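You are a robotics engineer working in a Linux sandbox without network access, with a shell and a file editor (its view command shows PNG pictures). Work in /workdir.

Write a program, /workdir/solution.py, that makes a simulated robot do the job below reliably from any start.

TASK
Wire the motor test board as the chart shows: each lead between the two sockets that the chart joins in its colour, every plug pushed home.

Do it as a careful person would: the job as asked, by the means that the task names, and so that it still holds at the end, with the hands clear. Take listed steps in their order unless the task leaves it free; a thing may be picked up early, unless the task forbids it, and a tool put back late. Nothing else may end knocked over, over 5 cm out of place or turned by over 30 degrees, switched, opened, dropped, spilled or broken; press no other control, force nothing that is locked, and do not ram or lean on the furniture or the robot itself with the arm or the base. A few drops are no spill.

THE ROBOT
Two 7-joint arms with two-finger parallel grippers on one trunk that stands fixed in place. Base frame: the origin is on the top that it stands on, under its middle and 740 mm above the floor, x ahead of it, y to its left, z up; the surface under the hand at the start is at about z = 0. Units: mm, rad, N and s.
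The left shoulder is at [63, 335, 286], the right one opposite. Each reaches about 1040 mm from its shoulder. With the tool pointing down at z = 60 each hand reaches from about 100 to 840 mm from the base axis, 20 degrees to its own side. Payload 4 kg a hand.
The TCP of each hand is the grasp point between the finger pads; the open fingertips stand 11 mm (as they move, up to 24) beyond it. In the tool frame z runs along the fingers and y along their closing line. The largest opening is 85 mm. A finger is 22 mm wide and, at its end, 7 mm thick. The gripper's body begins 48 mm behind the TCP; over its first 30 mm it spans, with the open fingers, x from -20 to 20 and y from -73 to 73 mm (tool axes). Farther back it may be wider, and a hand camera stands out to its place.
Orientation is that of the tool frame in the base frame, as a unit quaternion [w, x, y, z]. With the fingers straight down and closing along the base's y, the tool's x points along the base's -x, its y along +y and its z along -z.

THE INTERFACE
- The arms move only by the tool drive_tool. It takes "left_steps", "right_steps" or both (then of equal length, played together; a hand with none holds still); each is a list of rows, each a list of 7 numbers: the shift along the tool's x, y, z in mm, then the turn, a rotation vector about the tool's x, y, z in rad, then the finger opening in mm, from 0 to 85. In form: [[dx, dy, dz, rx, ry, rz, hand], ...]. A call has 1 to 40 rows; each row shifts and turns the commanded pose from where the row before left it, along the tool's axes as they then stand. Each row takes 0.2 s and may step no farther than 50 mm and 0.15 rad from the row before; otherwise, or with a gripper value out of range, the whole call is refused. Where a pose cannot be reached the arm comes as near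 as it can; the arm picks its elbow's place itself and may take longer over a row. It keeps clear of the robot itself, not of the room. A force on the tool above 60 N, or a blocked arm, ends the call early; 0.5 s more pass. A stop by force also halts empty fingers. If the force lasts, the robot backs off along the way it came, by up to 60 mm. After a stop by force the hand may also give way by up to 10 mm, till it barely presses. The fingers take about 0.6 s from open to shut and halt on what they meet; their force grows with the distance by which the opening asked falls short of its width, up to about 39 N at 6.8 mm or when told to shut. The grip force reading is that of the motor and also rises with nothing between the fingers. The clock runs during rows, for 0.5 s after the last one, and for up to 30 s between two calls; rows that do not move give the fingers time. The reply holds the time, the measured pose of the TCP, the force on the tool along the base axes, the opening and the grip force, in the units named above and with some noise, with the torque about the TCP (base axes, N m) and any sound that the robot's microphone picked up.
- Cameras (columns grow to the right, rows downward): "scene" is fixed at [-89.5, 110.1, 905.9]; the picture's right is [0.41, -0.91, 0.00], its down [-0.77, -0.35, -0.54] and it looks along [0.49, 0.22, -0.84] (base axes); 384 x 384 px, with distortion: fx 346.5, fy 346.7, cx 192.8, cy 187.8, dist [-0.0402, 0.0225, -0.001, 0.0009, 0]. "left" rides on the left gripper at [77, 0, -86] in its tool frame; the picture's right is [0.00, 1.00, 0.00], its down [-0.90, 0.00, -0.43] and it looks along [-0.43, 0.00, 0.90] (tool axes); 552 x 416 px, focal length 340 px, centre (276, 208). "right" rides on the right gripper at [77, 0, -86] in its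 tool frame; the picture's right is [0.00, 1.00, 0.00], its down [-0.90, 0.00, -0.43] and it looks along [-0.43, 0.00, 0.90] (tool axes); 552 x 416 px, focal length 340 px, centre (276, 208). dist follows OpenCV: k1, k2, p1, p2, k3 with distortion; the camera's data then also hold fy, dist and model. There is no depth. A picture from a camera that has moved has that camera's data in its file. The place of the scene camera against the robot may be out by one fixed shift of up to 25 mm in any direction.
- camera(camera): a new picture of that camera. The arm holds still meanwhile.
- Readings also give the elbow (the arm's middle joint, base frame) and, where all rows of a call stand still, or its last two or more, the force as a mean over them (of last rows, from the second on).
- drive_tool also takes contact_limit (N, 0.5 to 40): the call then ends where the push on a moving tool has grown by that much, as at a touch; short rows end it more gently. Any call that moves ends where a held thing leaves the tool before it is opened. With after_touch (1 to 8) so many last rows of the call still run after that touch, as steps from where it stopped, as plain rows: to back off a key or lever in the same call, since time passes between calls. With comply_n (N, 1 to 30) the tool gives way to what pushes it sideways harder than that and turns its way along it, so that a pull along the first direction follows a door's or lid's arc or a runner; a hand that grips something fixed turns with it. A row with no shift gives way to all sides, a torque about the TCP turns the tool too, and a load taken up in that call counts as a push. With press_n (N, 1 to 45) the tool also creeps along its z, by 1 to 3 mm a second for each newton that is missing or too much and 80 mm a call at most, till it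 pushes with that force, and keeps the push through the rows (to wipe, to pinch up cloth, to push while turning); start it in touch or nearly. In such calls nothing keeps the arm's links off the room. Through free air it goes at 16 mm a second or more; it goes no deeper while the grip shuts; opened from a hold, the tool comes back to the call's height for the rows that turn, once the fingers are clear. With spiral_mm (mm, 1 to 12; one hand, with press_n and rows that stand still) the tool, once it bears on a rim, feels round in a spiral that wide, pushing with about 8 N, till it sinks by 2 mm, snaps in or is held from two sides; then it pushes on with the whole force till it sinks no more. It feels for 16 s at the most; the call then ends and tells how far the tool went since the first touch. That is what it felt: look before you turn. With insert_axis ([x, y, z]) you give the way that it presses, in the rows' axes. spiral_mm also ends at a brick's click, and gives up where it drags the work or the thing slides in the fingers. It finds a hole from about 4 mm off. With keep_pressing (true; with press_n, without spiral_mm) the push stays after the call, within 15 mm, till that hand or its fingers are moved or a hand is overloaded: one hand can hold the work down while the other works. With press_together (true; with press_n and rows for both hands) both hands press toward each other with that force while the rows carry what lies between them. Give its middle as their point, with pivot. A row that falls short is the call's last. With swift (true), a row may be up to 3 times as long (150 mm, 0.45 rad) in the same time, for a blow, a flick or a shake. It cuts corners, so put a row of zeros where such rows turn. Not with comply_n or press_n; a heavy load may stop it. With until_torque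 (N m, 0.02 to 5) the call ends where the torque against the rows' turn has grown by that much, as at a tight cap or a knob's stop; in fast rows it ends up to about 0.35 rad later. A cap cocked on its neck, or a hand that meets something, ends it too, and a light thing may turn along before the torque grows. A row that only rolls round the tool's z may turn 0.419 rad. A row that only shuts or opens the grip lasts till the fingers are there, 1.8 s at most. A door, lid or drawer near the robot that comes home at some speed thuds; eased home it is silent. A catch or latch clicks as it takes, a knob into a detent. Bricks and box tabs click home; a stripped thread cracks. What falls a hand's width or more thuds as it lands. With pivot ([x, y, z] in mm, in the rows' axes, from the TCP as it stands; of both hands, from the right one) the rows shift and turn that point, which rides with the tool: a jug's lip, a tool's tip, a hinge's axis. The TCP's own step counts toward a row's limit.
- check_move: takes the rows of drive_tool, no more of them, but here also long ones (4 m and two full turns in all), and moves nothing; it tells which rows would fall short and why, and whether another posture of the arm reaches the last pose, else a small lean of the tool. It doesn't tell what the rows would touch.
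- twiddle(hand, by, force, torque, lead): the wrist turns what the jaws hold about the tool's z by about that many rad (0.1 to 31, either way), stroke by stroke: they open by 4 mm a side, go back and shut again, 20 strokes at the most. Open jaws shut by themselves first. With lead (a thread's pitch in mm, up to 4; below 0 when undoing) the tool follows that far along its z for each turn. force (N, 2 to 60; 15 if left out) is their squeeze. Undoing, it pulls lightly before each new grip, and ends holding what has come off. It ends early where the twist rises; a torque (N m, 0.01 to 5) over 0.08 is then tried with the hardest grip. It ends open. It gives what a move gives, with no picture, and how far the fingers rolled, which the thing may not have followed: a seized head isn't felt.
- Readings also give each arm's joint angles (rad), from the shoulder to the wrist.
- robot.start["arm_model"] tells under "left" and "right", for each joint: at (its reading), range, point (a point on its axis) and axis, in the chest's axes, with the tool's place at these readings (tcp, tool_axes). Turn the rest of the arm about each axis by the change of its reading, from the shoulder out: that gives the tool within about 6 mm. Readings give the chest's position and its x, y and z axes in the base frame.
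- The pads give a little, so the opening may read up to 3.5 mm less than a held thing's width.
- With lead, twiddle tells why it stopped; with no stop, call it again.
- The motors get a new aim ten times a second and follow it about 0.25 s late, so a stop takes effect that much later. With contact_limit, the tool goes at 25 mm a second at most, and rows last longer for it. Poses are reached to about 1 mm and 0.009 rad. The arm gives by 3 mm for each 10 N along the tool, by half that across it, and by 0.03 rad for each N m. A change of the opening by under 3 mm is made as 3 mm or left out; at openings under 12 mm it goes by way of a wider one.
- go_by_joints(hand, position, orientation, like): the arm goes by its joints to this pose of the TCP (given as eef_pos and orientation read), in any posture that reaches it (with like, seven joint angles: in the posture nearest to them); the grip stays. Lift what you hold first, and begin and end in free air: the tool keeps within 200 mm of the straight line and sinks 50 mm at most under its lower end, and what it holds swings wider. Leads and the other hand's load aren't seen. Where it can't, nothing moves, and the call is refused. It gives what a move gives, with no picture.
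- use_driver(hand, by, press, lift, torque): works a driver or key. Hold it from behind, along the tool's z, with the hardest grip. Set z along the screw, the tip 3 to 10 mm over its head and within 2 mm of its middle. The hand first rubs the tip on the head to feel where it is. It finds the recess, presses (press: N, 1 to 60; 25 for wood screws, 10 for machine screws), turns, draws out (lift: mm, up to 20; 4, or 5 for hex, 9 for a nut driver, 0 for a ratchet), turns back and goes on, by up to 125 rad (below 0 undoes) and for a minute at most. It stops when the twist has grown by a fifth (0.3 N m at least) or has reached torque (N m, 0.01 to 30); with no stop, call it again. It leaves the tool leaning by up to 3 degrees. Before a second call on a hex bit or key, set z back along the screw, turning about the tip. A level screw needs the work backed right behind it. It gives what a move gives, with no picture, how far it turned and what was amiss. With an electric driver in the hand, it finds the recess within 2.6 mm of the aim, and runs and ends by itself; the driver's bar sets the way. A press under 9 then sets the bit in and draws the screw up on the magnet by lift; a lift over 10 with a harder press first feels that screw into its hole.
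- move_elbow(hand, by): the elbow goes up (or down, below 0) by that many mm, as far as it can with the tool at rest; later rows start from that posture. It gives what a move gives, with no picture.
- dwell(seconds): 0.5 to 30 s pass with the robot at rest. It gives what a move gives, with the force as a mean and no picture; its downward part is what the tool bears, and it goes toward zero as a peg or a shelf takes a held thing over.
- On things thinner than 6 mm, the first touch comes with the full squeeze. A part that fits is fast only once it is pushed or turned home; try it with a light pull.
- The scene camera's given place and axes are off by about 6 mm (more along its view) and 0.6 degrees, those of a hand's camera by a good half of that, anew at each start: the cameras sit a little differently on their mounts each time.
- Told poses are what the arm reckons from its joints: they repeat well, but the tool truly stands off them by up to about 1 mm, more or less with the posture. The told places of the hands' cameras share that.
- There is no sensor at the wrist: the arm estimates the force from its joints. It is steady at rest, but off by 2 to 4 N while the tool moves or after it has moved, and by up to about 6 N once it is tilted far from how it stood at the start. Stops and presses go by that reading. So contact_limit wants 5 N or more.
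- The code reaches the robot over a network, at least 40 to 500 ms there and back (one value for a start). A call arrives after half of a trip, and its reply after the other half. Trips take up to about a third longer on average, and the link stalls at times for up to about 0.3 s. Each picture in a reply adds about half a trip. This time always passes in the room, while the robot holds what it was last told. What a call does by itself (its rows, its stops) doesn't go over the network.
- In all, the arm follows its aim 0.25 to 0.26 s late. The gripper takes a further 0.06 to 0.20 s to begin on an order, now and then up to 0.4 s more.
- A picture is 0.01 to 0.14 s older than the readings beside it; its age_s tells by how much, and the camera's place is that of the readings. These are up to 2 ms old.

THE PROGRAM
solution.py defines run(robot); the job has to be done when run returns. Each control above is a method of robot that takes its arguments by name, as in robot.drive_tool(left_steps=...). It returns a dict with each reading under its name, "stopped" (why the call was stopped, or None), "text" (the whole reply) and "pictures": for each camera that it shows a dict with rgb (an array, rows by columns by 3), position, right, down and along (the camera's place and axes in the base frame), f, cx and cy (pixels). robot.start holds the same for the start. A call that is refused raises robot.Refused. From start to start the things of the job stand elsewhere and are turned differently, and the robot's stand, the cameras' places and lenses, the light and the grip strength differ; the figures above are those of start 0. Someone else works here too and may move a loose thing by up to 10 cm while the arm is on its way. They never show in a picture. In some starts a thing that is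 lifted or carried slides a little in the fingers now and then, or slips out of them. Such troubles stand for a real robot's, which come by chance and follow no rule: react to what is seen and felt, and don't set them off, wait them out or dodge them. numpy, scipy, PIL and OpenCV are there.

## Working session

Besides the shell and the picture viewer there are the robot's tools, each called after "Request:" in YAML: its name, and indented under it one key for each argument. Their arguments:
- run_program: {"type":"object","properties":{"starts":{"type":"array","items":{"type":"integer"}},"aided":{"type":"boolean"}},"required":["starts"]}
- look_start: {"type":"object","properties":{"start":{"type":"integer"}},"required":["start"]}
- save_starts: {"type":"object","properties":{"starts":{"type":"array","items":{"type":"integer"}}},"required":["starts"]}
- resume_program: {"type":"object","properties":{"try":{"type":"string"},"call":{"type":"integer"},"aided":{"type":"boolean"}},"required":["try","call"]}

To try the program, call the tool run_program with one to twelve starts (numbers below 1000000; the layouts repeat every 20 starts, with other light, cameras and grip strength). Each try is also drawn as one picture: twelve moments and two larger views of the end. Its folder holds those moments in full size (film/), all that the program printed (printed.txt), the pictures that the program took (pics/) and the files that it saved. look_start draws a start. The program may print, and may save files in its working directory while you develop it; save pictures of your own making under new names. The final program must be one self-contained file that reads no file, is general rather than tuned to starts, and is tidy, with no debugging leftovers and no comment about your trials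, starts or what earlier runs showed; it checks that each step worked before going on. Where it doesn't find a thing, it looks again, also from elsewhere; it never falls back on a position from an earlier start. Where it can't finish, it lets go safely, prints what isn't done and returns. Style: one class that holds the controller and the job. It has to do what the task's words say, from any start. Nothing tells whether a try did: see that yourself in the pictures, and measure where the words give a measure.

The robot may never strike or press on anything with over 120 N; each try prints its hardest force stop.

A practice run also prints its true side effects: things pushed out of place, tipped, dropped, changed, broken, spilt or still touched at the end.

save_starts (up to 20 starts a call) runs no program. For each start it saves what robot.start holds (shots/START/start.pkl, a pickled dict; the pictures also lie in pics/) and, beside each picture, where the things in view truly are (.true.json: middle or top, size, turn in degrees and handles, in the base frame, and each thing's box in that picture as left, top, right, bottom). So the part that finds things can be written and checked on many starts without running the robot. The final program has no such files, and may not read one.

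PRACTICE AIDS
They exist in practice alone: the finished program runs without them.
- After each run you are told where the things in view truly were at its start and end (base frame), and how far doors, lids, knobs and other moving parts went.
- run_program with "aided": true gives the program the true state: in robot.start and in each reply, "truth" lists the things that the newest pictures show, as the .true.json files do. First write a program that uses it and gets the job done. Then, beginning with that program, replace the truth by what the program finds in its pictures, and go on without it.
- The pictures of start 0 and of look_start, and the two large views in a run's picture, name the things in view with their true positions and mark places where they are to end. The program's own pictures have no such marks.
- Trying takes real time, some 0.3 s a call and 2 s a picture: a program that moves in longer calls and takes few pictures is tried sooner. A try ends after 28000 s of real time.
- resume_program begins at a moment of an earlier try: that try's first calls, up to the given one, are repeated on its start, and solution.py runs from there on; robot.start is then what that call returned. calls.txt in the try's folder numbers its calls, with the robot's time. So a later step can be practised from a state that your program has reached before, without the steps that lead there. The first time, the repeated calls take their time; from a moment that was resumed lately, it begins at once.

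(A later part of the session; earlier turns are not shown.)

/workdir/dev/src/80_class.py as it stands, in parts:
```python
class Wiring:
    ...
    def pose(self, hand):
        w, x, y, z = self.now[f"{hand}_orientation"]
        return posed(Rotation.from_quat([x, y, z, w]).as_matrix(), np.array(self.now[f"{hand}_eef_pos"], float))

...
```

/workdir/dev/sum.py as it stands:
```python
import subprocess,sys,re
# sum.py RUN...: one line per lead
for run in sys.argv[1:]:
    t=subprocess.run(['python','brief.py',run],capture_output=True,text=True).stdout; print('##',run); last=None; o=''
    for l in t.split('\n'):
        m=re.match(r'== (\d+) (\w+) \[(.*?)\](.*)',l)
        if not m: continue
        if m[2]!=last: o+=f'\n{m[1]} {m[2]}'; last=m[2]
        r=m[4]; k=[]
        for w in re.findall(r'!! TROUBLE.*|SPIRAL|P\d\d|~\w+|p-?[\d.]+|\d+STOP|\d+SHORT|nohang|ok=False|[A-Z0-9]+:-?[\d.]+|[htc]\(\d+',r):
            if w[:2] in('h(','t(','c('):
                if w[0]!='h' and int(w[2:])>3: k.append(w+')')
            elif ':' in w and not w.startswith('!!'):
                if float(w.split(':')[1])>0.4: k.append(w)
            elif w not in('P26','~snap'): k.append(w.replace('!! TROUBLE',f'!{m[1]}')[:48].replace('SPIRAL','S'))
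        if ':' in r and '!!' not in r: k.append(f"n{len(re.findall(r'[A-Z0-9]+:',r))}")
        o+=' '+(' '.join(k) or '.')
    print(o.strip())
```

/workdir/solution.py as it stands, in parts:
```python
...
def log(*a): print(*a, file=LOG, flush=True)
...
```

Request:
run_program:
  starts: [3,7,10,11,13,14,18,21,22,24,28,35]
  aided: true

```text
start 3: the program ran to its end; ended at 1334 s after 610 calls; force stops 0; side effects: none; picture: runs/022_start3/film.png
truly, at the start (base frame, mm): blue lead middle [364.0, 127.0, 3.0]; blue plug middle [245.0, 132.0, 6.0], turned 88.0 degrees; blue plug middle [483.0, 123.0, 6.0], turned 88.0 degrees; brown lead middle [328.0, 202.0, 3.0]; brown plug middle [209.0, 203.0, 6.0], turned 90.0 degrees; brown plug middle [447.0, 203.0, 6.0], turned 90.0 degrees; white lead middle [374.0, -197.0, 3.0]; white plug middle [265.0, -244.0, 6.0], turned 113.0 degrees; white plug middle [482.0, -148.0, 6.0], turned 117.0 degrees; yellow lead middle [400.0, 184.0, 3.0]; yellow plug middle [281.0, 173.0, 6.0], turned 96.0 degrees; yellow plug middle [518.0, 197.0, 6.0], turned 96.0 degrees; red lead middle [250.0, -228.0, 7.0]; red plug middle [133.0, -221.0, 6.0], turned 95.0 degrees; red plug middle [360.0, -270.0, 7.0], turned 59.0 degrees; green lead middle [406.0, 260.0, 3.0]
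truly, at the end (base frame, mm): blue lead middle [275.0, 42.0, 101.0]; blue plug middle [322.0, 50.0, 41.0], turned -70.0 degrees; blue plug middle [252.0, 55.0, 41.0], turned 139.0 degrees; brown lead middle [174.0, 34.0, 84.0]; brown plug middle [197.0, 55.0, 41.0], turned -11.0 degrees; brown plug middle [197.0, 2.0, 41.0], turned 135.0 degrees; white lead middle [280.0, -25.0, 104.0]; white plug middle [322.0, 10.0, 41.0], turned -22.0 degrees; white plug middle [252.0, -68.0, 41.0], turned 19.0 degrees; yellow lead middle [274.0, -67.0, 74.0]; yellow plug middle [322.0, -30.0, 41.0], turned 27.0 degrees; yellow plug middle [252.0, -33.0, 41.0], turned 140.0 degrees; red lead middle [274.0, -46.0, 81.0]; red plug middle [252.0, 2.0, 41.0], turned -30.0 degrees; red plug middle [322.0, -70.0, 42.0], turned -85.0 degrees; green lead middle [283.0, -159.0, 85.0]
REFUSED go_by_joints it found no way there; nothing moved
REFUSED go_by_joints it found no way there; nothing moved
Trouble: the left hand cannot reach its pose
REFUSED go_by_joints it found no way there; nothing moved
end t 1334.4 wall 1772 calls 610 plugged 14

start 7: the program ran to its end; ended at 1261 s after 592 calls; force stops 0; side effects: none; picture: runs/022_start7/film.png
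truly, at the start (base frame, mm): blue lead middle [241.0, 151.0, 3.0]; blue plug middle [358.0, 174.0, 6.0], turned 100.0 degrees; brown lead middle [451.0, 239.0, 3.0]; brown plug middle [333.0, 254.0, 6.0], turned 83.0 degrees; brown plug middle [569.0, 224.0, 6.0], turned 83.0 degrees; white lead middle [458.0, -171.0, 3.0]; white plug middle [344.0, -138.0, 6.0], turned 82.0 degrees; white plug middle [569.0, -212.0, 6.0], turned 73.0 degrees; yellow lead middle [300.0, 243.0, 3.0]; yellow plug middle [418.0, 226.0, 6.0], turned 81.0 degrees; red lead middle [427.0, -163.0, 5.0]; red plug middle [321.0, -216.0, 6.0], turned 116.0 degrees; red plug middle [533.0, -109.0, 6.0], turned 116.0 degrees; green lead middle [439.0, 321.0, 3.0]; green plug middle [324.0, 350.0, 6.0], turned 76.0 degrees; green plug middle [555.0, 293.0, 6.0], turned 76.0 degrees
truly, at the end (base frame, mm): blue lead middle [336.0, 77.0, 89.0]; blue plug middle [302.0, 105.0, 41.0], turned -38.0 degrees; blue plug middle [372.0, 100.0, 41.0], turned -130.0 degrees; brown lead middle [257.0, 93.0, 102.0]; brown plug middle [247.0, 52.0, 41.0], turned 162.0 degrees; brown plug middle [247.0, 105.0, 41.0], turned 10.0 degrees; white lead middle [343.0, 19.0, 97.0]; white plug middle [302.0, -18.0, 41.0], turned -161.0 degrees; white plug middle [372.0, 60.0, 41.0], turned 168.0 degrees; yellow lead middle [336.0, -12.0, 90.0]; yellow plug middle [372.0, 20.0, 41.0], turned 30.0 degrees; yellow plug middle [302.0, 18.0, 41.0], turned 151.0 degrees; red lead middle [347.0, 18.0, 94.0]; red plug middle [372.0, -20.0, 41.0], turned 122.0 degrees; red plug middle [302.0, 52.0, 41.0], turned -171.0 degrees; green lead middle [336.0, -77.0, 107.0]
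end t 1260.4 wall 1699 calls 592 plugged 14

start 10: the program ran to its end; ended at 1363 s after 629 calls; force stops 0; side effects: none; picture: runs/022_start10/film.png
truly, at the start (base frame, mm): blue lead middle [393.0, 142.0, 3.0]; blue plug middle [283.0, 98.0, 6.0], turned 112.0 degrees; blue plug middle [503.0, 188.0, 6.0], turned 112.0 degrees; brown lead middle [208.0, 189.0, 3.0]; brown plug middle [89.0, 194.0, 6.0], turned 88.0 degrees; brown plug middle [327.0, 184.0, 6.0], turned 88.0 degrees; white lead middle [367.0, -226.0, 3.0]; white plug middle [249.0, -212.0, 6.0], turned 88.0 degrees; white plug middle [485.0, -237.0, 6.0], turned 90.0 degrees; yellow lead middle [289.0, 147.0, 3.0]; yellow plug middle [172.0, 125.0, 6.0], turned 101.0 degrees; yellow plug middle [406.0, 171.0, 6.0], turned 101.0 degrees; red lead middle [344.0, -231.0, 5.0]; red plug middle [232.0, -269.0, 6.0], turned 107.0 degrees; red plug middle [455.0, -187.0, 6.0], turned 112.0 degrees; green lead middle [328.0, 259.0, 3.0]
truly, at the end (base frame, mm): blue lead middle [278.0, 47.0, 105.0]; blue plug middle [322.0, 50.0, 41.0], turned -60.0 degrees; blue plug middle [252.0, 55.0, 41.0], turned 140.0 degrees; brown lead middle [186.0, 22.0, 105.0]; brown plug middle [197.0, 2.0, 41.0], turned -39.0 degrees; brown plug middle [197.0, 56.0, 41.0], turned -179.0 degrees; white lead middle [279.0, -29.0, 103.0]; white plug middle [322.0, 10.0, 41.0], turned -22.0 degrees; white plug middle [252.0, -68.0, 42.0], turned 58.0 degrees; yellow lead middle [269.0, -43.0, 89.0]; yellow plug middle [322.0, -30.0, 41.0], turned 27.0 degrees; yellow plug middle [252.0, -33.0, 41.0], turned 138.0 degrees; red lead middle [272.0, -42.0, 93.0]; red plug middle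 [252.0, 2.0, 41.0], turned -36.0 degrees; red plug middle [322.0, -70.0, 42.0], turned -87.0 degrees; green lead middle [288.0, -125.0, 107.0]
end t 1363.0 wall 1905 calls 629 plugged 14

start 11: the program ran to its end; ended at 1340 s after 595 calls; force stops 0; side effects: none; picture: runs/022_start11/film.png
truly, at the start (base frame, mm): blue lead middle [309.0, 69.0, 3.0]; blue plug middle [190.0, 65.0, 6.0], turned 92.0 degrees; blue plug middle [428.0, 74.0, 6.0], turned 92.0 degrees; brown lead middle [289.0, 196.0, 3.0]; brown plug middle [176.0, 159.0, 6.0], turned 108.0 degrees; brown plug middle [402.0, 234.0, 6.0], turned 108.0 degrees; white lead middle [422.0, -261.0, 3.0]; white plug middle [303.0, -251.0, 6.0], turned 86.0 degrees; white plug middle [540.0, -270.0, 6.0], turned 86.0 degrees; yellow lead middle [390.0, 136.0, 3.0]; yellow plug middle [271.0, 135.0, 6.0], turned 91.0 degrees; yellow plug middle [509.0, 139.0, 6.0], turned 91.0 degrees; red lead middle [290.0, -326.0, 3.0]; red plug middle [172.0, -338.0, 6.0], turned 96.0 degrees; red plug middle [408.0, -313.0, 6.0], turned 96.0 degrees; green lead middle [383.0, 217.0, 3.0]
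truly, at the end (base frame, mm): blue lead middle [324.0, -16.0, 95.0]; blue plug middle [302.0, 5.0, 41.0], turned -40.0 degrees; blue plug middle [372.0, 0.0, 41.0], turned 120.0 degrees; brown lead middle [237.0, -19.0, 108.0]; brown plug middle [247.0, -48.0, 41.0], turned -136.0 degrees; brown plug middle [247.0, 5.0, 41.0], turned 149.0 degrees; white lead middle [322.0, -62.0, 90.0]; white plug middle [302.0, -118.0, 41.0], turned -162.0 degrees; white plug middle [372.0, -40.0, 41.0], turned 166.0 degrees; yellow lead middle [333.0, -93.0, 78.0]; yellow plug middle [372.0, -80.0, 41.0], turned 31.0 degrees; yellow plug middle [302.0, -83.0, 41.0], turned 149.0 degrees; red lead middle [344.0, -84.0, 105.0]; red plug middle [372.0, -120.0, 41.0], turned 94.0 degrees; red plug middle [302.0, -48.0, 41.0], turned -178.0 degrees; green lead middle [347.0, -170.0, 103.0]
end t 1339.9 wall 1854 calls 595 plugged 14

start 13: the program ran to its end; ended at 1350 s after 704 calls; force stops 0; side effects: none; picture: runs/022_start13/film.png
truly, at the start (base frame, mm): blue lead middle [281.0, 54.0, 3.0]; blue plug middle [162.0, 41.0, 6.0], turned 96.0 degrees; blue plug middle [399.0, 68.0, 6.0], turned 96.0 degrees; brown lead middle [476.0, 158.0, 3.0]; brown plug middle [359.0, 139.0, 6.0], turned 99.0 degrees; brown plug middle [593.0, 179.0, 6.0], turned 99.0 degrees; white lead middle [370.0, -273.0, 3.0]; white plug middle [252.0, -265.0, 6.0], turned 86.0 degrees; white plug middle [489.0, -281.0, 6.0], turned 86.0 degrees; yellow lead middle [373.0, 112.0, 3.0]; yellow plug middle [255.0, 126.0, 6.0], turned 83.0 degrees; yellow plug middle [491.0, 99.0, 6.0], turned 83.0 degrees; red lead middle [468.0, -331.0, 5.0]; red plug middle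 [353.0, -302.0, 6.0], turned 82.0 degrees; red plug middle [583.0, -364.0, 6.0], turned 77.0 degrees; green lead middle [409.0, 179.0, 3.0]
truly, at the end (base frame, mm): blue lead middle [326.0, -11.0, 103.0]; blue plug middle [302.0, 5.0, 41.0], turned -41.0 degrees; brown lead middle [243.0, -29.0, 108.0]; brown plug middle [247.0, 5.0, 41.0], turned 151.0 degrees; white lead middle [351.0, -86.0, 98.0]; white plug middle [302.0, -118.0, 41.0], turned -159.0 degrees; white plug middle [372.0, -40.0, 41.0], turned -104.0 degrees; yellow lead middle [344.0, -98.0, 82.0]; yellow plug middle [302.0, -83.0, 42.0], turned 149.0 degrees; red lead middle [343.0, -84.0, 99.0]; red plug middle [372.0, -120.0, 42.0], turned 106.0 degrees; red plug middle [302.0, -48.0, 41.0], turned -178.0 degrees; green lead middle [347.0, -179.0, 107.0]; green plug middle [372.0, -200.0, 43.0], turned -141.0 degrees; green plug middle [302.0, -170.0, 41.0], turned 161.0 degrees; purple lead middle [335.0, -160.0, 77.0]
Trouble: no white plug is seen to hang still
Trouble: no white plug is seen to hang still
Trouble: no white plug is seen to hang still
end t 1350.3 wall 1899 calls 704 plugged 14

start 14: the program ran to its end; ended at 1547 s after 869 calls; force stops 0; side effects: none; picture: runs/022_start14/film.png
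truly, at the start (base frame, mm): blue lead middle [638.0, 395.0, 3.0]; blue plug middle [549.0, 474.0, 6.0], turned 49.0 degrees; blue plug middle [728.0, 316.0, 6.0], turned 49.0 degrees; brown lead middle [686.0, 431.0, 3.0]; brown plug middle [597.0, 510.0, 6.0], turned 49.0 degrees; brown plug middle [775.0, 353.0, 6.0], turned 49.0 degrees; white lead middle [408.0, 126.0, 3.0]; white plug middle [346.0, 227.0, 6.0], turned 32.0 degrees; white plug middle [471.0, 25.0, 6.0], turned 32.0 degrees; yellow lead middle [622.0, 465.0, 3.0]; yellow plug middle [545.0, 555.0, 6.0], turned 36.0 degrees; yellow plug middle [708.0, 383.0, 6.0], turned 45.0 degrees; red lead middle [255.0, 259.0, 3.0]; red plug middle [324.0, 161.0, 6.0], turned 35.0 degrees; green lead middle [608.0, 628.0, 3.0]; green plug middle [504.0, 685.0, 6.0], turned 61.0 degrees
truly, at the end (base frame, mm): blue lead middle [509.0, 382.0, 95.0]; blue plug middle [546.0, 374.0, 41.0], turned -30.0 degrees; blue plug middle [500.0, 426.0, 41.0], turned -21.0 degrees; brown lead middle [442.0, 444.0, 110.0]; brown plug middle [461.0, 465.0, 41.0], turned -11.0 degrees; brown plug middle [424.0, 428.0, 41.0], turned -10.0 degrees; white lead middle [466.0, 317.0, 83.0]; white plug middle [413.0, 339.0, 41.0], turned 90.0 degrees; white plug middle [518.0, 345.0, 41.0], turned 117.0 degrees; yellow lead middle [453.0, 322.0, 73.0]; yellow plug middle [489.0, 317.0, 41.0], turned -22.0 degrees; yellow plug middle [438.0, 364.0, 41.0], turned 36.0 degrees; red lead middle [448.0, 342.0, 80.0]; red plug middle [463.0, 389.0, 41.0], turned -111.0 degrees; red plug middle [461.0, 288.0, 41.0], turned -79.0 degrees; green lead middle [402.0, 274.0, 98.0]
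Trouble: a plug has slipped from the fingers
Trouble: a plug has slipped from the fingers
Trouble: a move was stopped: stopped in row 5 (right hand): the arm was blocked (upper arm on something outside); the commanded pose is now the measured one
Trouble: a move was stopped: stopped in row 5 (right hand): the arm was blocked (upper arm on something outside); the commanded pose is now the measured one
Trouble: no white plug is seen to hang still
Trouble: no white plug is seen to hang still
Trouble: no white plug is seen to hang still
Trouble: no white plug is seen to hang still
end t 1546.6 wall 2158 calls 869 plugged 14

start 18: the program ran to its end; ended at 1348 s after 586 calls; force stops 0; side effects: none; picture: runs/022_start18/film.png
truly, at the start (base frame, mm): blue lead middle [377.0, 80.0, 3.0]; blue plug middle [258.0, 77.0, 6.0], turned 92.0 degrees; blue plug middle [496.0, 84.0, 6.0], turned 92.0 degrees; brown lead middle [328.0, 213.0, 5.0]; brown plug middle [215.0, 247.0, 6.0], turned 80.0 degrees; brown plug middle [437.0, 166.0, 6.0], turned 64.0 degrees; white lead middle [242.0, -247.0, 3.0]; white plug middle [125.0, -226.0, 6.0], turned 77.0 degrees; white plug middle [360.0, -258.0, 6.0], turned 86.0 degrees; yellow lead middle [299.0, 119.0, 3.0]; yellow plug middle [180.0, 123.0, 6.0], turned 88.0 degrees; yellow plug middle [418.0, 116.0, 6.0], turned 88.0 degrees; red lead middle [327.0, -291.0, 3.0]; red plug middle [212.0, -262.0, 6.0], turned 76.0 degrees; red plug middle [443.0, -319.0, 6.0], turned 76.0 degrees; green lead middle [367.0, 205.0, 3.0]
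truly, at the end (base frame, mm): blue lead middle [323.0, -18.0, 90.0]; blue plug middle [372.0, 0.0, 41.0], turned -58.0 degrees; blue plug middle [302.0, 5.0, 41.0], turned 140.0 degrees; brown lead middle [239.0, -31.0, 106.0]; brown plug middle [247.0, -48.0, 41.0], turned -18.0 degrees; brown plug middle [247.0, 5.0, 41.0], turned 170.0 degrees; white lead middle [355.0, -91.0, 95.0]; white plug middle [372.0, -40.0, 41.0], turned -23.0 degrees; white plug middle [302.0, -118.0, 41.0], turned 40.0 degrees; yellow lead middle [335.0, -108.0, 92.0]; yellow plug middle [302.0, -83.0, 41.0], turned -29.0 degrees; yellow plug middle [372.0, -80.0, 41.0], turned -147.0 degrees; red lead middle [351.0, -68.0, 98.0]; red plug middle [302.0, -48.0, 41.0], turned -150.0 degrees; green lead middle [337.0, -182.0, 108.0]; green plug middle [372.0, -200.0, 41.0], turned -150.0 degrees
end t 1348.0 wall 1804 calls 586 plugged 14

start 21: the program ran to its end; ended at 1129 s after 583 calls; force stops 0; side effects: none; picture: runs/022_start21/film.png
truly, at the start (base frame, mm): blue lead middle [515.0, 275.0, 3.0]; blue plug middle [437.0, 366.0, 6.0], turned 41.0 degrees; blue plug middle [594.0, 186.0, 6.0], turned 41.0 degrees; brown lead middle [512.0, 397.0, 5.0]; brown plug middle [412.0, 460.0, 6.0], turned 55.0 degrees; brown plug middle [611.0, 330.0, 6.0], turned 51.0 degrees; white lead middle [220.0, 85.0, 3.0]; white plug middle [143.0, 175.0, 6.0], turned 41.0 degrees; white plug middle [298.0, -5.0, 6.0], turned 41.0 degrees; yellow lead middle [494.0, 431.0, 3.0]; yellow plug middle [458.0, 544.0, 6.0], turned 23.0 degrees; yellow plug middle [526.0, 317.0, 6.0], turned 18.0 degrees; red lead middle [272.0, -1.0, 3.0]; red plug middle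 [180.0, 74.0, 6.0], turned 51.0 degrees; red plug middle [365.0, -75.0, 6.0], turned 51.0 degrees; green lead middle [655.0, 365.0, 3.0]
truly, at the end (base frame, mm): blue lead middle [444.0, 246.0, 105.0]; blue plug middle [475.0, 232.0, 41.0], turned -150.0 degrees; blue plug middle [429.0, 285.0, 41.0], turned -180.0 degrees; brown lead middle [367.0, 306.0, 109.0]; brown plug middle [353.0, 286.0, 41.0], turned -171.0 degrees; brown plug middle [390.0, 324.0, 41.0], turned 162.0 degrees; white lead middle [396.0, 196.0, 104.0]; white plug middle [342.0, 198.0, 41.0], turned -170.0 degrees; white plug middle [447.0, 204.0, 41.0], turned 130.0 degrees; yellow lead middle [387.0, 179.0, 80.0]; yellow plug middle [367.0, 223.0, 41.0], turned -170.0 degrees; yellow plug middle [419.0, 175.0, 41.0], turned 161.0 degrees; red lead middle [408.0, 189.0, 97.0]; red plug middle [390.0, 147.0, 41.0], turned 100.0 degrees; red plug middle [392.0, 247.0, 41.0], turned 162.0 degrees; green lead middle [322.0, 138.0, 104.0]
end t 1128.5 wall 1531 calls 583 plugged 14

start 22: the program ran to its end; ended at 1207 s after 572 calls; force stops 0; side effects: none; picture: runs/022_start22/film.png
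truly, at the start (base frame, mm): blue lead middle [450.0, 289.0, 3.0]; blue plug middle [363.0, 371.0, 6.0], turned 47.0 degrees; blue plug middle [537.0, 209.0, 6.0], turned 47.0 degrees; brown lead middle [455.0, 382.0, 3.0]; brown plug middle [351.0, 440.0, 6.0], turned 61.0 degrees; brown plug middle [559.0, 325.0, 6.0], turned 61.0 degrees; white lead middle [175.0, 99.0, 3.0]; white plug middle [129.0, 208.0, 6.0], turned 18.0 degrees; white plug middle [235.0, -3.0, 6.0], turned 32.0 degrees; yellow lead middle [557.0, 240.0, 3.0]; yellow plug middle [464.0, 314.0, 6.0], turned 52.0 degrees; yellow plug middle [651.0, 168.0, 6.0], turned 52.0 degrees; red lead middle [159.0, 38.0, 3.0]; red plug middle [78.0, 125.0, 6.0], turned 41.0 degrees; red plug middle [244.0, -46.0, 6.0], turned 46.0 degrees; green lead middle [577.0, 352.0, 3.0]
truly, at the end (base frame, mm): blue lead middle [418.0, 229.0, 108.0]; blue plug middle [440.0, 196.0, 41.0], turned -150.0 degrees; blue plug middle [394.0, 250.0, 41.0], turned 171.0 degrees; brown lead middle [326.0, 272.0, 108.0]; brown plug middle [318.0, 251.0, 41.0], turned -130.0 degrees; brown plug middle [355.0, 289.0, 41.0], turned 169.0 degrees; white lead middle [362.0, 146.0, 95.0]; white plug middle [412.0, 168.0, 41.0], turned -41.0 degrees; white plug middle [307.0, 163.0, 41.0], turned 15.0 degrees; yellow lead middle [359.0, 143.0, 66.0]; yellow plug middle [383.0, 140.0, 41.0], turned -19.0 degrees; yellow plug middle [332.0, 187.0, 41.0], turned 71.0 degrees; red lead middle [337.0, 166.0, 82.0]; red plug middle [357.0, 212.0, 41.0], turned -49.0 degrees; red plug middle [355.0, 112.0, 41.0], turned -80.0 degrees; green lead middle [284.0, 96.0, 107.0]
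end t 1207.3 wall 1630 calls 572 plugged 14

start 24: the program ran to its end; ended at 1221 s after 571 calls; force stops 0; side effects: none; picture: runs/022_start24/film.png
truly, at the start (base frame, mm): blue lead middle [333.0, 61.0, 3.0]; blue plug middle [215.0, 75.0, 6.0], turned 88.0 degrees; blue plug middle [451.0, 47.0, 6.0], turned 86.0 degrees; brown lead middle [422.0, 58.0, 5.0]; brown plug middle [305.0, 39.0, 6.0], turned 102.0 degrees; brown plug middle [541.0, 66.0, 6.0], turned 89.0 degrees; white lead middle [271.0, -319.0, 3.0]; white plug middle [154.0, -337.0, 6.0], turned 99.0 degrees; white plug middle [389.0, -299.0, 6.0], turned 99.0 degrees; yellow lead middle [267.0, 95.0, 3.0]; yellow plug middle [148.0, 98.0, 6.0], turned 89.0 degrees; yellow plug middle [386.0, 95.0, 6.0], turned 89.0 degrees; red lead middle [416.0, -350.0, 4.0]; red plug middle [306.0, -397.0, 8.0], turned 114.0 degrees; red plug middle [525.0, -304.0, 6.0], turned 113.0 degrees; green lead middle [248.0, 147.0, 3.0]
truly, at the end (base frame, mm): blue lead middle [330.0, -24.0, 87.0]; blue plug middle [372.0, 0.0, 41.0], turned 3.0 degrees; blue plug middle [302.0, 5.0, 41.0], turned 141.0 degrees; brown lead middle [248.0, -36.0, 104.0]; brown plug middle [247.0, -48.0, 41.0], turned -23.0 degrees; brown plug middle [247.0, 5.0, 41.0], turned 173.0 degrees; white lead middle [344.0, -88.0, 102.0]; white plug middle [372.0, -40.0, 41.0], turned -14.0 degrees; white plug middle [302.0, -118.0, 41.0], turned 25.0 degrees; yellow lead middle [325.0, -110.0, 82.0]; yellow plug middle [302.0, -83.0, 41.0], turned -31.0 degrees; yellow plug middle [372.0, -80.0, 41.0], turned -153.0 degrees; red lead middle [335.0, -88.0, 104.0]; red plug middle [372.0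, -120.0, 41.0], turned 103.0 degrees; red plug middle [302.0, -48.0, 41.0], turned -180.0 degrees; green lead middle [335.0, -184.0, 108.0]
end t 1220.9 wall 1683 calls 571 plugged 14

start 28: the program ran to its end; ended at 1125 s after 594 calls; force stops 0; side effects: none; picture: runs/022_start28/film.png
truly, at the start (base frame, mm): blue lead middle [538.0, 415.0, 3.0]; blue plug middle [470.0, 513.0, 6.0], turned 35.0 degrees; blue plug middle [607.0, 318.0, 6.0], turned 35.0 degrees; brown lead middle [690.0, 397.0, 3.0]; brown plug middle [604.0, 479.0, 6.0], turned 47.0 degrees; brown plug middle [777.0, 316.0, 6.0], turned 47.0 degrees; white lead middle [261.0, 185.0, 3.0]; white plug middle [167.0, 259.0, 6.0], turned 52.0 degrees; white plug middle [354.0, 112.0, 6.0], turned 52.0 degrees; yellow lead middle [670.0, 329.0, 3.0]; yellow plug middle [582.0, 408.0, 6.0], turned 48.0 degrees; yellow plug middle [760.0, 250.0, 6.0], turned 48.0 degrees; red lead middle [225.0, 131.0, 3.0]; red plug middle [134.0, 208.0, 6.0], turned 50.0 degrees; red plug middle [317.0, 55.0, 6.0], turned 50.0 degrees; green lead middle [707.0, 453.0, 3.0]
truly, at the end (base frame, mm): blue lead middle [508.0, 308.0, 90.0]; blue plug middle [546.0, 302.0, 41.0], turned -29.0 degrees; blue plug middle [500.0, 356.0, 41.0], turned -19.0 degrees; brown lead middle [437.0, 376.0, 109.0]; brown plug middle [461.0, 394.0, 41.0], turned -7.0 degrees; brown plug middle [424.0, 357.0, 41.0], turned 21.0 degrees; white lead middle [472.0, 253.0, 93.0]; white plug middle [518.0, 274.0, 41.0], turned -41.0 degrees; white plug middle [413.0, 268.0, 41.0], turned 5.0 degrees; yellow lead middle [454.0, 252.0, 80.0]; yellow plug middle [489.0, 246.0, 41.0], turned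 -19.0 degrees; yellow plug middle [438.0, 293.0, 41.0], turned -1.0 degrees; red lead middle [479.0, 259.0, 95.0]; red plug middle [463.0, 318.0, 41.0], turned -26.0 degrees; red plug middle [461.0, 218.0, 41.0], turned -89.0 degrees; green lead middle [389.0, 202.0, 107.0]
end t 1124.5 wall 1548 calls 594 plugged 14

start 35: the program ran to its end; ended at 1261 s after 579 calls; force stops 0; side effects: none; picture: runs/022_start35/film.png
truly, at the start (base frame, mm): blue lead middle [434.0, 284.0, 3.0]; blue plug middle [342.0, 359.0, 6.0], turned 51.0 degrees; blue plug middle [527.0, 210.0, 6.0], turned 51.0 degrees; brown lead middle [507.0, 352.0, 3.0]; brown plug middle [424.0, 437.0, 6.0], turned 45.0 degrees; brown plug middle [591.0, 268.0, 6.0], turned 45.0 degrees; white lead middle [230.0, 64.0, 17.0]; white plug middle [148.0, 146.0, 6.0], turned 37.0 degrees; white plug middle [332.0, 9.0, 36.0], turned 69.0 degrees; yellow lead middle [526.0, 268.0, 3.0]; yellow plug middle [434.0, 344.0, 6.0], turned 51.0 degrees; yellow plug middle [618.0, 194.0, 6.0], turned 51.0 degrees; red lead middle [254.0, -28.0, 3.0]; red plug middle [161.0, 47.0, 6.0], turned 51.0 degrees; red plug middle [348.0, -100.0, 6.0], turned 52.0 degrees; green lead middle [583.0, 347.0, 3.0]
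truly, at the end (base frame, mm): blue lead middle [416.0, 230.0, 108.0]; blue plug middle [440.0, 196.0, 41.0], turned -149.0 degrees; blue plug middle [394.0, 250.0, 41.0], turned 170.0 degrees; brown lead middle [333.0, 269.0, 110.0]; brown plug middle [317.0, 251.0, 41.0], turned -162.0 degrees; brown plug middle [355.0, 289.0, 41.0], turned 169.0 degrees; white lead middle [364.0, 138.0, 92.0]; white plug middle [411.0, 168.0, 41.0], turned -52.0 degrees; white plug middle [307.0, 162.0, 41.0], turned 8.0 degrees; yellow lead middle [359.0, 143.0, 69.0]; yellow plug middle [332.0, 187.0, 41.0], turned -110.0 degrees; yellow plug middle [383.0, 140.0, 41.0], turned 160.0 degrees; red lead middle [336.0, 166.0, 89.0]; red plug middle [355.0, 111.0, 41.0], turned 106.0 degrees; red plug middle [357.0, 212.0, 41.0], turned 130.0 degrees; green lead middle [284.0, 101.0, 105.0]
end t 1260.9 wall 1607 calls 579 plugged 14
```

```bash
cd /workdir/dev; export OMP_NUM_THREADS=1; python sum.py 022_start{3,7,10,11,13,14,18,21,22,24,28,35} | awk '/^##/{printf "\n%s ",$2; next}{printf "| %s ",$0}' | sed 's/ \. / /g; s/ \. / /g; s/ \. / /g'
```

```text
022_start3 | 24 yellow 67SHORT 86SHORT S p0.0 p0.2 n2 | 116 red 145SHORT 146SHORT !144 the left hand cannot reach its pose 149SHORT p1.0 199SHORT p-0.5 211SHORT 212SHORT HIGH:1.0 n4 | 218 white S p-1.0 p0.2 HIGH:1.0 n6 | 308 purple p0.0 p-0.8 HIGH:1.0 n8 | 382 green p-1.0 p-0.2 HIGH:1.0 n10 | 457 blue S p5.2 P35 p-0.2 p-0.8 HIGH:1.0 n12 | 536 brown p-0.2 p-0.2 HIGH:1.0 n14 
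022_start7 | 25 yellow p0.0 p0.0 n2 | 112 red p0.2 p-0.2 n4 | 207 white p0.2 p0.2 n6 | 286 purple p-0.2 p-0.2 n8 | 363 green p-0.2 p-0.2 n10 | 440 blue p-0.2 p0.0 n12 | 515 brown S p-0.2 p-0.5 n14 
022_start10 | 26 yellow p0.0 S p0.0 n2 | 114 red S p1.0 S p2.5 P35 p0.0 HIGH:1.0 n4 | 211 white p5.5 P35 p5.2 P44 p0.5 p-0.5 HIGH:1.0 1:0.5 n6 | 300 purple p0.0 S p0.0 HIGH:1.0 1:0.5 n8 | 379 green p1.0 p-0.2 HIGH:1.0 1:0.5 A:1.0 n10 | 461 blue p3.8 P35 p-0.5 S p-0.5 HIGH:1.0 1:0.5 A:1.0 n12 | 541 brown p3.8 P35 p-0.8 S p-1.0 HIGH:1.0 1:0.5 A:1.0 n14 
022_start11 | 24 yellow S p0.0 S p-0.2 n2 | 109 red p0.0 p-0.2 n4 | 182 white p0.0 p0.2 n6 | 255 purple p-0.5 p0.0 n8 | 326 green p0.0 S p0.0 n10 | 408 blue S p0.0 S p-0.5 n12 | 483 brown S p-0.5 p2.2 ~closerINproud n14 p-0.8 P35 p-1.0 P44 p-0.2 p-1.0 n14 
022_start13 | 24 yellow S p1.0 S p0.2 2:1.0 n2 | 112 red S p9.2 P35 p9.0 P44 p0.5 S p0.0 2:1.0 HIGH:0.5 n4 | 194 white nohang nohang nohang nohang nohang nohang nohang nohang nohang nohang nohang nohang nohang !203 no white plug is seen to hang still nohang nohang nohang nohang nohang nohang nohang nohang nohang nohang nohang nohang nohang !233 no white plug is seen to hang still nohang nohang nohang nohang nohang nohang nohang nohang nohang nohang nohang nohang nohang !261 no white plug is seen to hang still 291JOIN nohang c(4) c(4) p-0.2 p-1.0 2:1.0 HIGH:0.5 n6 | 389 purple p0.0 p0.0 2:1.0 HIGH:0.5 n8 | 474 green p0.0 S p0.0 2:1.0 HIGH:0.5 n10 | 548 blue c(7) p-0.5 p-0.8 2:1.0 HIGH:0.5 n12 | 623 brown p0.5 p-0.8 2:1.0 HIGH:0.5 IN:0.5 n14 
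022_start14 | 24 yellow c(4) c(4) p4.5 P35 p0.0 p-0.2 n2 | 112 red p-0.5 p0.0 n4 | 203 white 247STOP !246 a plug has slipped from the fingers nohang 272STOP !271 a plug has slipped from the fingers 288STOP !274 a move was stopped: stopped in row 5 (right 295STOP !288 a move was stopped: stopped in row 5 (right n4 nohang nohang nohang nohang nohang nohang nohang nohang nohang nohang nohang nohang !329 no white plug is seen to hang still nohang nohang nohang nohang nohang nohang nohang nohang nohang nohang nohang nohang nohang !358 no white plug is seen to hang still nohang nohang nohang nohang nohang nohang nohang nohang nohang nohang nohang nohang nohang !386 no white plug is seen to hang still nohang nohang nohang nohang nohang nohang nohang nohang nohang nohang nohang nohang nohang !439 no white plug is seen to hang still nohang nohang nohang nohang nohang nohang p0.5 S p-0.2 1:0.5 n6 | 544 purple p-0.2 S p0.0 1:0.5 n8 | 634 green S p-0.8 p-0.2 1:0.5 n10 | 706 blue p4.5 P35 p4.2 769STOP P44 p0.0 p-0.2 1:0.5 n12 | 792 brown p-0.2 S p-0.5 1:0.5 n14 
022_start18 | 25 yellow S p0.2 S p4.2 P35 p3.8 P44 p0.2 n2 | 119 red S p0.0 p0.0 n4 | 199 white p0.0 p0.5 LOW:0.5 n6 | 277 purple p0.2 p-0.2 LOW:0.5 n8 | 355 green c(198) c(198) c(198) p-0.2 p-0.2 LOW:0.5 n10 | 430 blue p-0.2 p-0.8 LOW:0.5 n12 | 507 brown S p-0.2 S p-0.2 LOW:0.5 n14 
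022_start21 | 23 yellow p0.0 p0.0 n2 | 108 red p0.0 p-0.2 n4 | 203 white p0.2 p0.2 n6 | 277 purple p0.2 S p0.0 n8 | 354 green p0.0 p0.0 n10 | 428 blue p-0.5 p0.0 n12 | 505 brown S p-0.8 p-1.0 n14 
022_start22 | 25 yellow S p0.2 c(4) c(4) S p0.0 n2 | 111 red p-0.2 p-0.2 n4 | 188 white p0.2 p-0.2 n6 | 265 purple p-0.2 p0.0 n8 | 341 green p-0.2 p-1.0 n10 | 419 blue p0.0 p-0.8 n12 | 495 brown p-0.2 p-0.5 n14 
022_start24 | 24 yellow p0.0 p0.0 n2 | 111 red p0.2 p0.0 n4 | 184 white p-1.0 p0.2 n6 | 267 purple p-0.2 p-0.2 n8 | 343 green S p0.0 c(132) c(77) p1.5 P35 p-0.2 n10 | 419 blue p-0.2 p-0.2 n12 | 495 brown p-0.2 p-0.2 n14 
022_start28 | 25 yellow p0.0 p0.0 n2 | 117 red p0.2 S p-0.2 n4 | 209 white p0.5 p0.5 1:0.5 LOW:0.5 n6 | 283 purple p0.2 p0.2 1:0.5 LOW:0.5 n8 | 361 green p0.0 p0.0 1:0.5 LOW:0.5 n10 | 438 blue p-0.8 p-0.2 1:0.5 LOW:0.5 n12 | 515 brown p0.0 S p-1.0 1:0.5 LOW:0.5 n14 
022_start35 | 25 yellow 37SHORT 40SHORT p0.0 p0.2 n2 | 110 red p-1.0 p0.0 n4 | 187 white p0.2 p0.0 n6 | 279 purple 281SHORT 282SHORT p0.0 p0.2 n8 | 358 green p0.0 p-1.0 n10 | 430 blue S p0.0 p-0.5 n12 | 505 brown S p0.2 p0.2 n14 
```

```bash
cd /workdir/dev; cat > f.sh <<'E'
#!/bin/sh
# f.sh RUN FROM TO [extra grep -v pattern]
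awk -v a=$2 -v b=$3 '{n=$1; if($1=="==")n=$2; if(n+0>0)c=n+0; if(c>=a&&c<=b)print}' /workdir/runs/$1/log.txt | grep -v " pic \|board shift\|travel<watch\|no hanging${4:+\|$4}" | sed 's/; the commanded pose.*//; s/ (the readings are.*//' | cut -c1-${W:-190}
E
chmod +x f.sh; ./f.sh 022_start14 203 332; ./f.sh 022_start14 765 772
```

```text
   inspect 2:0.0 MED:-0.2 HIGH:-0.5 3:0.0 260
== 203 advance white held=[] plugged=['2', '3', 'HIGH', 'MED']
204 t=392  travel<rest l=17 | [ 58.1 734.8 354. ] F[ 1.1 -1.5 -0.1] w85.1
205 t=397  travel<pinch r=24 | [462.3  26.9 181.5] F[ 1.  -1.6 -0.4] w85.1
207 t=400  travel<pinch r=3 | [462.4  25.9  75.9] F[-0.4 -0.7 -0.5] w29.6
209 t=401  pinch<pick r=4 | [462.9  26.   51.4] F[-0.4 -0.7 -2. ] w21.5
210 t=403  pinch<pick r=6 contact_limit=9 | [462.9  26.5  30.7] F[-1.6 -1.6  0.2] w21.5
211 t=404  grip<pinch r=1 | [462.8  26.4  31.8] F[ 0.  -1.8  3.9] w12.6
212 t=406  lift<pick r=4 | [462.3  26.8  91.2] F[ 1.4 -1.7 -1. ] w12.6
213 t=409  lift<pick r=15 | [416.5 112.4 293.5] F[ 0.2 -0.4 -2.3] w12.6
== 213 advance white held=['right'] plugged=['2', '3', 'HIGH', 'MED']
214 t=412  travel<take r=9 | [401.7  12.1 381.7] F[ 2.2 -1.4 -0.6] w12.6
   hang [ 1.7  7.  17.6] sup0.00 at [419.8  82.9 187.6] pin [ -1.   -1.7 -57.3] ERR [-0.2  1.9  0.6] tilt 2/1
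   hang [ 0.9  5.6 17.2] sup0.00 at [419.   81.5 187.2] pin [ -1.2  -3.  -57.2] ERR [-1.1  0.3  0.2] tilt 3/1
221 t=425  close_in<take l=3 | [428.9 110.1 229.2] F[ 1.3 -0.4 -0.4] w85.1
   close_in sup0.42 at [419.2  81.5 187.1] pin [ -1.5  -3.  -57.2] ERR [-0.8  0.4  0.2] tilt 3/1
223 t=426  close_in<take l=4 | [423.2  94.1 202.9] F[ 1.2 -2.  -0.5] w85.1
   close_in sup0.36 at [419.3  81.4 187.1] pin [ -1.5  -2.9 -57.2] ERR [-0.8  0.2  0.1] tilt 3/1
225 t=428  grip<take l=1 | [423.9  94.4 202.1] F[-0.2 -1.8  0.8] w11.8
   check_hold sup0.40 at [417.9  80.8 186. ] pin [ -1.8  -2.5 -57.2] ERR [-1.2 -0.4  0. ] tilt 3/2
   hold left [-2.9 -0.7 21.7] slant 32.3 ok=True
227 t=430  take<attempt l=5 r=5 | [436.3 143.7 280.6] F[ 0.  -0.7 -0.9] w11.8 | [400.7   8.5 279.8] F[-0.5 -1.3 -0.5] w12.6
== 227 advance white held=['right', 'left'] plugged=['2', '3', 'HIGH', 'MED']
228 t=433  carry<hand_over l=7 r=7 | [285.3 256.2 320.1] F[ 1.6 -0.9  1.6] w11.8 | [322.7 121.2 320. ] F[ 1.1 -1.6 -0.4] w12.6
229 t=434  hand_over<attempt r=3 l=3 | [295.3 224.5 376.8] F[ 2.3 -0.2 -0.4] w11.8 | [322.4 126.6 255.8] F[-1.6 -0.1  1.5] w12.6
230 t=435  grip<hand_over r=1 | [322.5 126.2 255.1] F[-0.3 -0.1 -0.1] w84.7
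231 t=436  hand_over<attempt r=4 | [330.3  94.5 294. ] F[ 1.7 -0.6  2. ] w84.7
== 231 advance white held=['left'] plugged=['2', '3', 'HIGH', 'MED']
   hang [  4.8 -11.    2.3] sup0.00 at [309.6 177.9 212.3] pin [ -2.1  -4.3 -57.1] ERR [ 0.5 -0.3  2.3] tilt 5/7
   hang [  4.7 -12.5   0.4] sup0.00 at [309.5 176.4 210.4] pin [ -1.7   5.4 -57. ] ERR [ 1.4 -3.4  1.4] tilt 6/7
   hang [  3.9 -11.4  -0.3] sup0.00 at [308.7 177.5 209.7] pin [ -2.1   4.8 -57.1] ERR [-0.4 -0.3  0.7] tilt 5/6
240 t=446  close_in<take r=3 | [317.9 146.4 249.4] F[-0.2  0.1  3.6] w84.7
   close_in sup0.35 at [308.6 177.6 209.1] pin [ -1.9   5.9 -57. ] ERR [-0.5 -0.1  0.1] tilt 6/6
242 t=447  close_in<take r=4 | [312.5 164.8 224.2] F[ 3.2 -1.1  0.8] w84.7
   close_in sup0.54 at [309.3 175.6 209.3] pin [ -2.5   5.7 -57. ] ERR [ 0.2 -2.1  0.3] tilt 6/6
244 t=449  grip<take r=1 | [312.7 164.7 224.4] F[ 3.2 -1.   0.8] w11.8
   check_hold sup0.38 at [308.8 175.6 209.2] pin [ -2.1   6.2 -56.9] ERR [ 0.7 -2.1  0.2] tilt 7/6
   hold right [ 0.3 -0.  19.1] slant 31.5 ok=True
246 t=451  take<attempt l=5 r=5 | [287.2 256.2 319.8] F[-0.4 -0.4 -0.7] w11.8 | [322.5 120.6 320.5] F[-0.3  0.8  0.9] w11.8
== 246 advance white held=['left', 'right'] plugged=['2', '3', 'HIGH', 'MED']
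   column [-9.2  3.8  0. ]
247 t=452  carry<plug_first l=10 r=10 | [342.2 312.7 306.7] F[ 0.1 -1.5  0.3] w0.0 | [346.9 179.8 279.9] F[ 1.  -1.6  1.3] w11.8 STOP stopped in row 4 (left hand): the held thing left the to
!! TROUBLE a plug has slipped from the fingers
248 t=453  grip<regroup l=1 | [342.4 312.8 306.6] F[ 0.9 -0.9  0.9] w21.8
249 t=454  rise<regroup r=3 | [346.8 179.8 310.6] F[ 0.6 -0.5  0.4] w11.8
== 249 advance white held=['right'] plugged=['2', '3', 'HIGH', 'MED']
250 t=456  travel<take r=6 | [408.5  38.5 336.2] F[-0.6 -1.  -0.9] w11.8
   hang [-9.6 17.1  0.7] sup0.00 at [408.5  93.  170.7] pin [ -9.1 -22.1 -52.1] ERR [-3.  10.8  0. ] tilt 25/35
   hang [-7.4 -3.5 -2.1] sup0.00 at [410.7  72.5 167.9] pin [-11.6 -31.3 -46.6] ERR [-3.9 -7.2 -3.5] tilt 36/35
   hang [0.8 7.4 3.6] sup0.00 at [419.   83.4 173.6] pin [ -9.8 -30.8 -47.3] ERR [-1.5  3.8  3.1] tilt 34/35
   hang [0.8 2.5 0.2] sup0.00 at [419.   78.5 170.2] pin [ -9.8 -30.5 -47.5] ERR [-2.5 -2.1 -1.3] tilt 34/34
   hang [1.9 4.  0.7] sup0.00 at [420.   80.  170.7] pin [-10.2 -30.3 -47.5] ERR [-1.5 -0.6 -0.7] tilt 34/34
265 t=475  close_in<take l=5 | [432.5 124.9 191.2] F[ 0.9 -1.7 -1. ] w85.1
   close_in sup0.32 at [420.2  80.3 171.1] pin [-10.7 -30.5 -47.3] ERR [-1.4 -0.3 -0.4] tilt 34/34
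267 t=476  close_in<take l=3 | [425.5  99.2 177.4] F[ 0.6 -0.2 -0.1] w85.1
   close_in sup0.18 at [420.5  80.9 171.3] pin [-10.9 -30.4 -47.3] ERR [-1.   0.3 -0.2] tilt 34/34
269 t=478  grip<take l=1 | [425.5  99.6 177.5] F[ 0.7 -0.4 -0.1] w11.8
   check_hold sup0.33 at [420.   81.1 170.9] pin [-10.6 -30.9 -47.1] ERR [-0.6 -0.5  0.5] tilt 35/34
   hold left [-1.7 -0.3 20.3] slant 31.7 ok=True
271 t=480  take<attempt l=5 r=5 | [437.1 143.2 280.6] F[ 0.8 -0.1  0.4] w11.8 | [400.4   8.  280. ] F[ 0.4 -2.5  0.9] w11.8
== 271 advance white held=['right', 'left'] plugged=['2', '3', 'HIGH', 'MED']
   column [-9.2  3.8  0. ]
272 t=484  carry<plug_first l=12 r=12 | [462.1 411.1 277.8] F[ 1.2 -1.  -0.5] w11.8 | [410.2 307.5 193.2] F[-0.8 -1.2  1.2] w0.0 STOP stopped in row 12 (right hand): the held thing left the 
!! TROUBLE a plug has slipped from the fingers
273 t=485  grip<regroup r=1 | [410.1 307.5 193.1] F[ 0.4 -1.5  2.3] w21.8
274 t=486  rise<regroup l=4 | [462.  410.8 318.3] F[ 1.2 -0.4  0.9] w11.8
== 274 advance white held=['left'] plugged=['2', '3', 'HIGH', 'MED']
275 t=492  travel<take l=17 | [294.7 225.9 375.2] F[ 1.2  0.3 -0.2] w11.8
   hang [-4.9 -4.9  6.7] sup0.00 at [299.9 184.  216.7] pin [-13.1  25.3 -49.7] ERR [ -1.8 -13.7   5.1] tilt 30/37
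   hang [-4.5 -2.5  7. ] sup0.00 at [300.3 186.3 217. ] pin [-11.1  30.6 -47.2] ERR [-7.3  6.9  5.5] tilt 35/30
   hang [-0.1 -7.3  5.5] sup0.00 at [304.7 181.5 215.5] pin [ -7.9  30.8 -47.7] ERR [-0.7 -8.9  5. ] tilt 34/34
   hang [ 0.2 -2.7  2.9] sup0.00 at [305.  186.1 212.9] pin [ -7.9  31.8 -47. ] ERR [-0.4  0.8  1.5] tilt 35/32
   hang [ 0.9 -3.8  1.9] sup0.00 at [305.6 185.1 211.9] pin [ -7.8  28.8 -48.9] ERR [ 0.2 -0.4  0.3] tilt 31/32
288 t=508  close_in<take r=5 | [314.1 137.4 242.4] F[-0.9  1.7  0.7] w84.7 STOP stopped in row 5 (right hand): the arm was blocked (upper arm on something outside); the commanded p TXT the r
!! TROUBLE a move was stopped: stopped in row 5 (right hand): the arm was blocked (upper arm on something outside)
== 288 advance white held=['left'] plugged=['2', '3', 'HIGH', 'MED']
   hang [ 0.7 -3.   1.8] sup0.00 at [305.5 185.8 211.8] pin [ -7.7  29.2 -48.7] ERR [ 0.1 -0.7  0.2] tilt 32/32
   hang [ 0.7 -3.   1.7] sup0.00 at [305.5 185.8 211.7] pin [ -8.   29.4 -48.5] ERR [ 0.  -0.6  0.2] tilt 32/32
295 t=516  close_in<take r=5 | [322.7 139.2 247.3] F[0.4 1.1 1.1] w84.7 STOP stopped in row 5 (right hand): the arm was blocked (upper arm on something outside); the commanded p TXT the righ
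!! TROUBLE a move was stopped: stopped in row 5 (right hand): the arm was blocked (upper arm on something outside)
296 t=523  travel<rest r=27 | [ 358.3 -164.   446.5] F[ 0.6  0.1 -2.4] w84.7 TXT hardest press of base, trunk or arm so far: 42 N / stops so far: 2
297 t=530  travel<lay_down l=29 | [234.6 188.8 281.9] F[ 2.3 -0.6  0.1] w11.8 TXT hardest press of base, trunk or arm so far: 42 N / stops so far: 2
298 t=534  lay_down<put_down l=20 | [354.4  68.5  51.6] F[0.5 0.7 1.3] w11.8 TXT hardest press of base, trunk or arm so far: 42 N / stops so far: 2
299 t=535  grip<put_down l=1 | [354.5  68.9  51.6] F[ 1.  -0.4  1.2] w30.0 TXT hardest press of base, trunk or arm so far: 42 N / stops so far: 2
300 t=541  withdraw<put_down l=15 contact_limit=15 | [354.8  68.3 186.2] F[ 0.   0.2 -0.9] w30.0 TXT hardest press of base, trunk or arm so far: 42 N / stops so far: 2
== 300 advance white held=[] plugged=['2', '3', 'HIGH', 'MED']
301 t=548  travel<rest l=24 | [ 55.6 732.8 357.8] F[1.1 0.1 0.3] w30.0 TXT hardest press of base, trunk or arm so far: 42 N / stops so far: 2
302 t=552  travel<look r=14 | [369.2 259.3 219.4] F[ 0.6 -1.4 -0.4] w84.7 TXT hardest press of base, trunk or arm so far: 42 N / stops so far: 2
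303 t=554 move_elbow raise_elbows<travel hand=right by=25.937430272859615 | [368.7 258.8 219.6] F[-0.8 -1.4  0.8] w84.7 TXT hardest press of base, trunk or arm so far: 42 N / stops so far: 2
305 t=558  travel<rest r=14 | [ 359.2 -162.4  354.9] F[ 2.  -1.2 -0.5] w84.7 TXT hardest press of base, trunk or arm so far: 42 N / stops so far: 2
306 t=563  travel<look l=16 | [396.2 387.7 223.1] F[0.3 0.  1.7] w85.1 TXT hardest press of base, trunk or arm so far: 42 N / stops so far: 2
308 t=565  travel<look l=7 | [513.1 407.7 219.4] F[-0.1 -0.8 -0.2] w85.1 TXT hardest press of base, trunk or arm so far: 42 N / stops so far: 2
   inspect 2:0.0 MED:-0.2 HIGH:-0.5 3:0.0 334
== 309 advance white held=[] plugged=['2', '3', 'HIGH', 'MED']
310 t=573  travel<rest l=17 | [ 58.2 735.8 353.9] F[0.9 0.4 0.6] w85.1 TXT hardest press of base, trunk or arm so far: 42 N / stops so far: 2
311 t=576  travel<look r=10 | [286.9 159.1 316.4] F[ 1.1 -1.5  1.6] w84.7 TXT hardest press of base, trunk or arm so far: 42 N / stops so far: 2
313 t=578  travel<look r=5 | [386.7  34.3 315. ] F[ 0.2 -0.2  1. ] w84.7 TXT hardest press of base, trunk or arm so far: 42 N / stops so far: 2
315 t=581  travel<rest r=6 | [ 358.1 -162.2  355.9] F[ 0.6 -1.6 -0.4] w84.7 TXT hardest press of base, trunk or arm so far: 42 N / stops so far: 2
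316 t=586  travel<look l=23 | [665.9 421.6 315.2] F[1.7 0.3 0.8] w85.1 TXT hardest press of base, trunk or arm so far: 42 N / stops so far: 2
318 t=589  travel<look l=4 | [558.9 517.8 315.1] F[ 1.3 -0.8  0.2] w85.1 TXT hardest press of base, trunk or arm so far: 42 N / stops so far: 2
320 t=596  travel<rest l=17 | [ 56.5 731.6 355.9] F[ 0.4 -1.7  1.3] w85.1 TXT hardest press of base, trunk or arm so far: 42 N / stops so far: 2
321 t=599  travel<pinch r=11 | [264.5 132.8 179.4] F[ 0.7 -1.7 -0.7] w84.7 TXT hardest press of base, trunk or arm so far: 42 N / stops so far: 2
323 t=602  travel<pinch r=3 | [263.5 132.   73.9] F[-0.3 -0.4 -0.1] w30.3 TXT hardest press of base, trunk or arm so far: 42 N / stops so far: 2
325 t=603  pinch<pick r=4 | [264.8 132.1  49.4] F[-0.2 -0.9 -1.4] w22.6 TXT hardest press of base, trunk or arm so far: 42 N / stops so far: 2
326 t=605  pinch<pick r=5 contact_limit=9 | [265.5 132.5  29.7] F[-0.5 -1.8  1.3] w22.6 TXT hardest press of base, trunk or arm so far: 42 N / stops so far: 2
327 t=606  grip<pinch r=1 | [265.4 132.4  29.6] F[-0.5 -1.8  1.3] w11.8 TXT hardest press of base, trunk or arm so far: 42 N / stops so far: 2
328 t=608  lift<pick r=4 | [266.3 132.9  88.9] F[ 0.  -0.4 -0.5] w11.8 TXT hardest press of base, trunk or arm so far: 42 N / stops so far: 2
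329 t=612  lift<pick r=15 | [183.   76.9 298.7] F[ 0.  -0.4 -1.3] w11.8 TXT hardest press of base, trunk or arm so far: 42 N / stops so far: 2
== 329 advance white held=['right'] plugged=['2', '3', 'HIGH', 'MED']
330 t=618  travel<take r=27 | [400.9  13.2 381.6] F[ 0.  -0.3  0.4] w11.8 TXT hardest press of base, trunk or arm so far: 42 N / stops so far: 2
765 t=1336  push_home<insert r=1 | [495.  414.1  66.8] F[-4.2 -9.5 21.8] w11.8 TXT hardest press of base, trunk or arm so far: 42 N / stops so far: 2
766 t=1338  press<push_home r=6 press_n=35 | [495.2 415.2  65.7] F[ -8.7 -16.9  34. ] w11.8 TXT hardest press of base, trunk or arm so far: 42 N / stops so far: 2
   proud 4.2 sup0.00 at [498.8 426.1  48.2] pin [ -0.   -0.  -57.3] ERR [-1.2 -0.9  0.2] tilt 0/3
768 t=1339  push_home<insert r=1 | [495.  415.   65.5] F[ -4.6 -10.7  30.8] w11.8 TXT hardest press of base, trunk or arm so far: 42 N / stops so far: 2
769 t=1341  press<push_home r=6 press_n=44 | [495.2 415.8  56.1] F[ 0.9 -2.   1.3] w11.8 STOP stopped in row 6 (right hand): the arm was blocked (hand on something outside)
770 t=1342  grip<leave r=1 | [495.6 415.6  56.1] F[ 1.5 -1.8  4.5] w18.9 TXT hardest press of base, trunk or arm so far: 42 N / stops so far: 3
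   proud 0.0 sup0.00 at [498.8 426.1  44. ] pin [ -0.   -0.  -57.3] ERR [-1.2  0.1  0. ] tilt 0/0
772 t=1349  withdraw<leave r=18 contact_limit=15 | [464.1 335.4 194.5] F[-0.9 -0.3  1. ] w18.9 TXT hardest press of base, trunk or arm so far: 42 N / stops so far: 3
== 772 advance blue held=['left'] plugged=['1', '2', '3', 'A', 'B', 'HIGH', 'LOW', 'MED', 'N', 'RUN', 'START']
```

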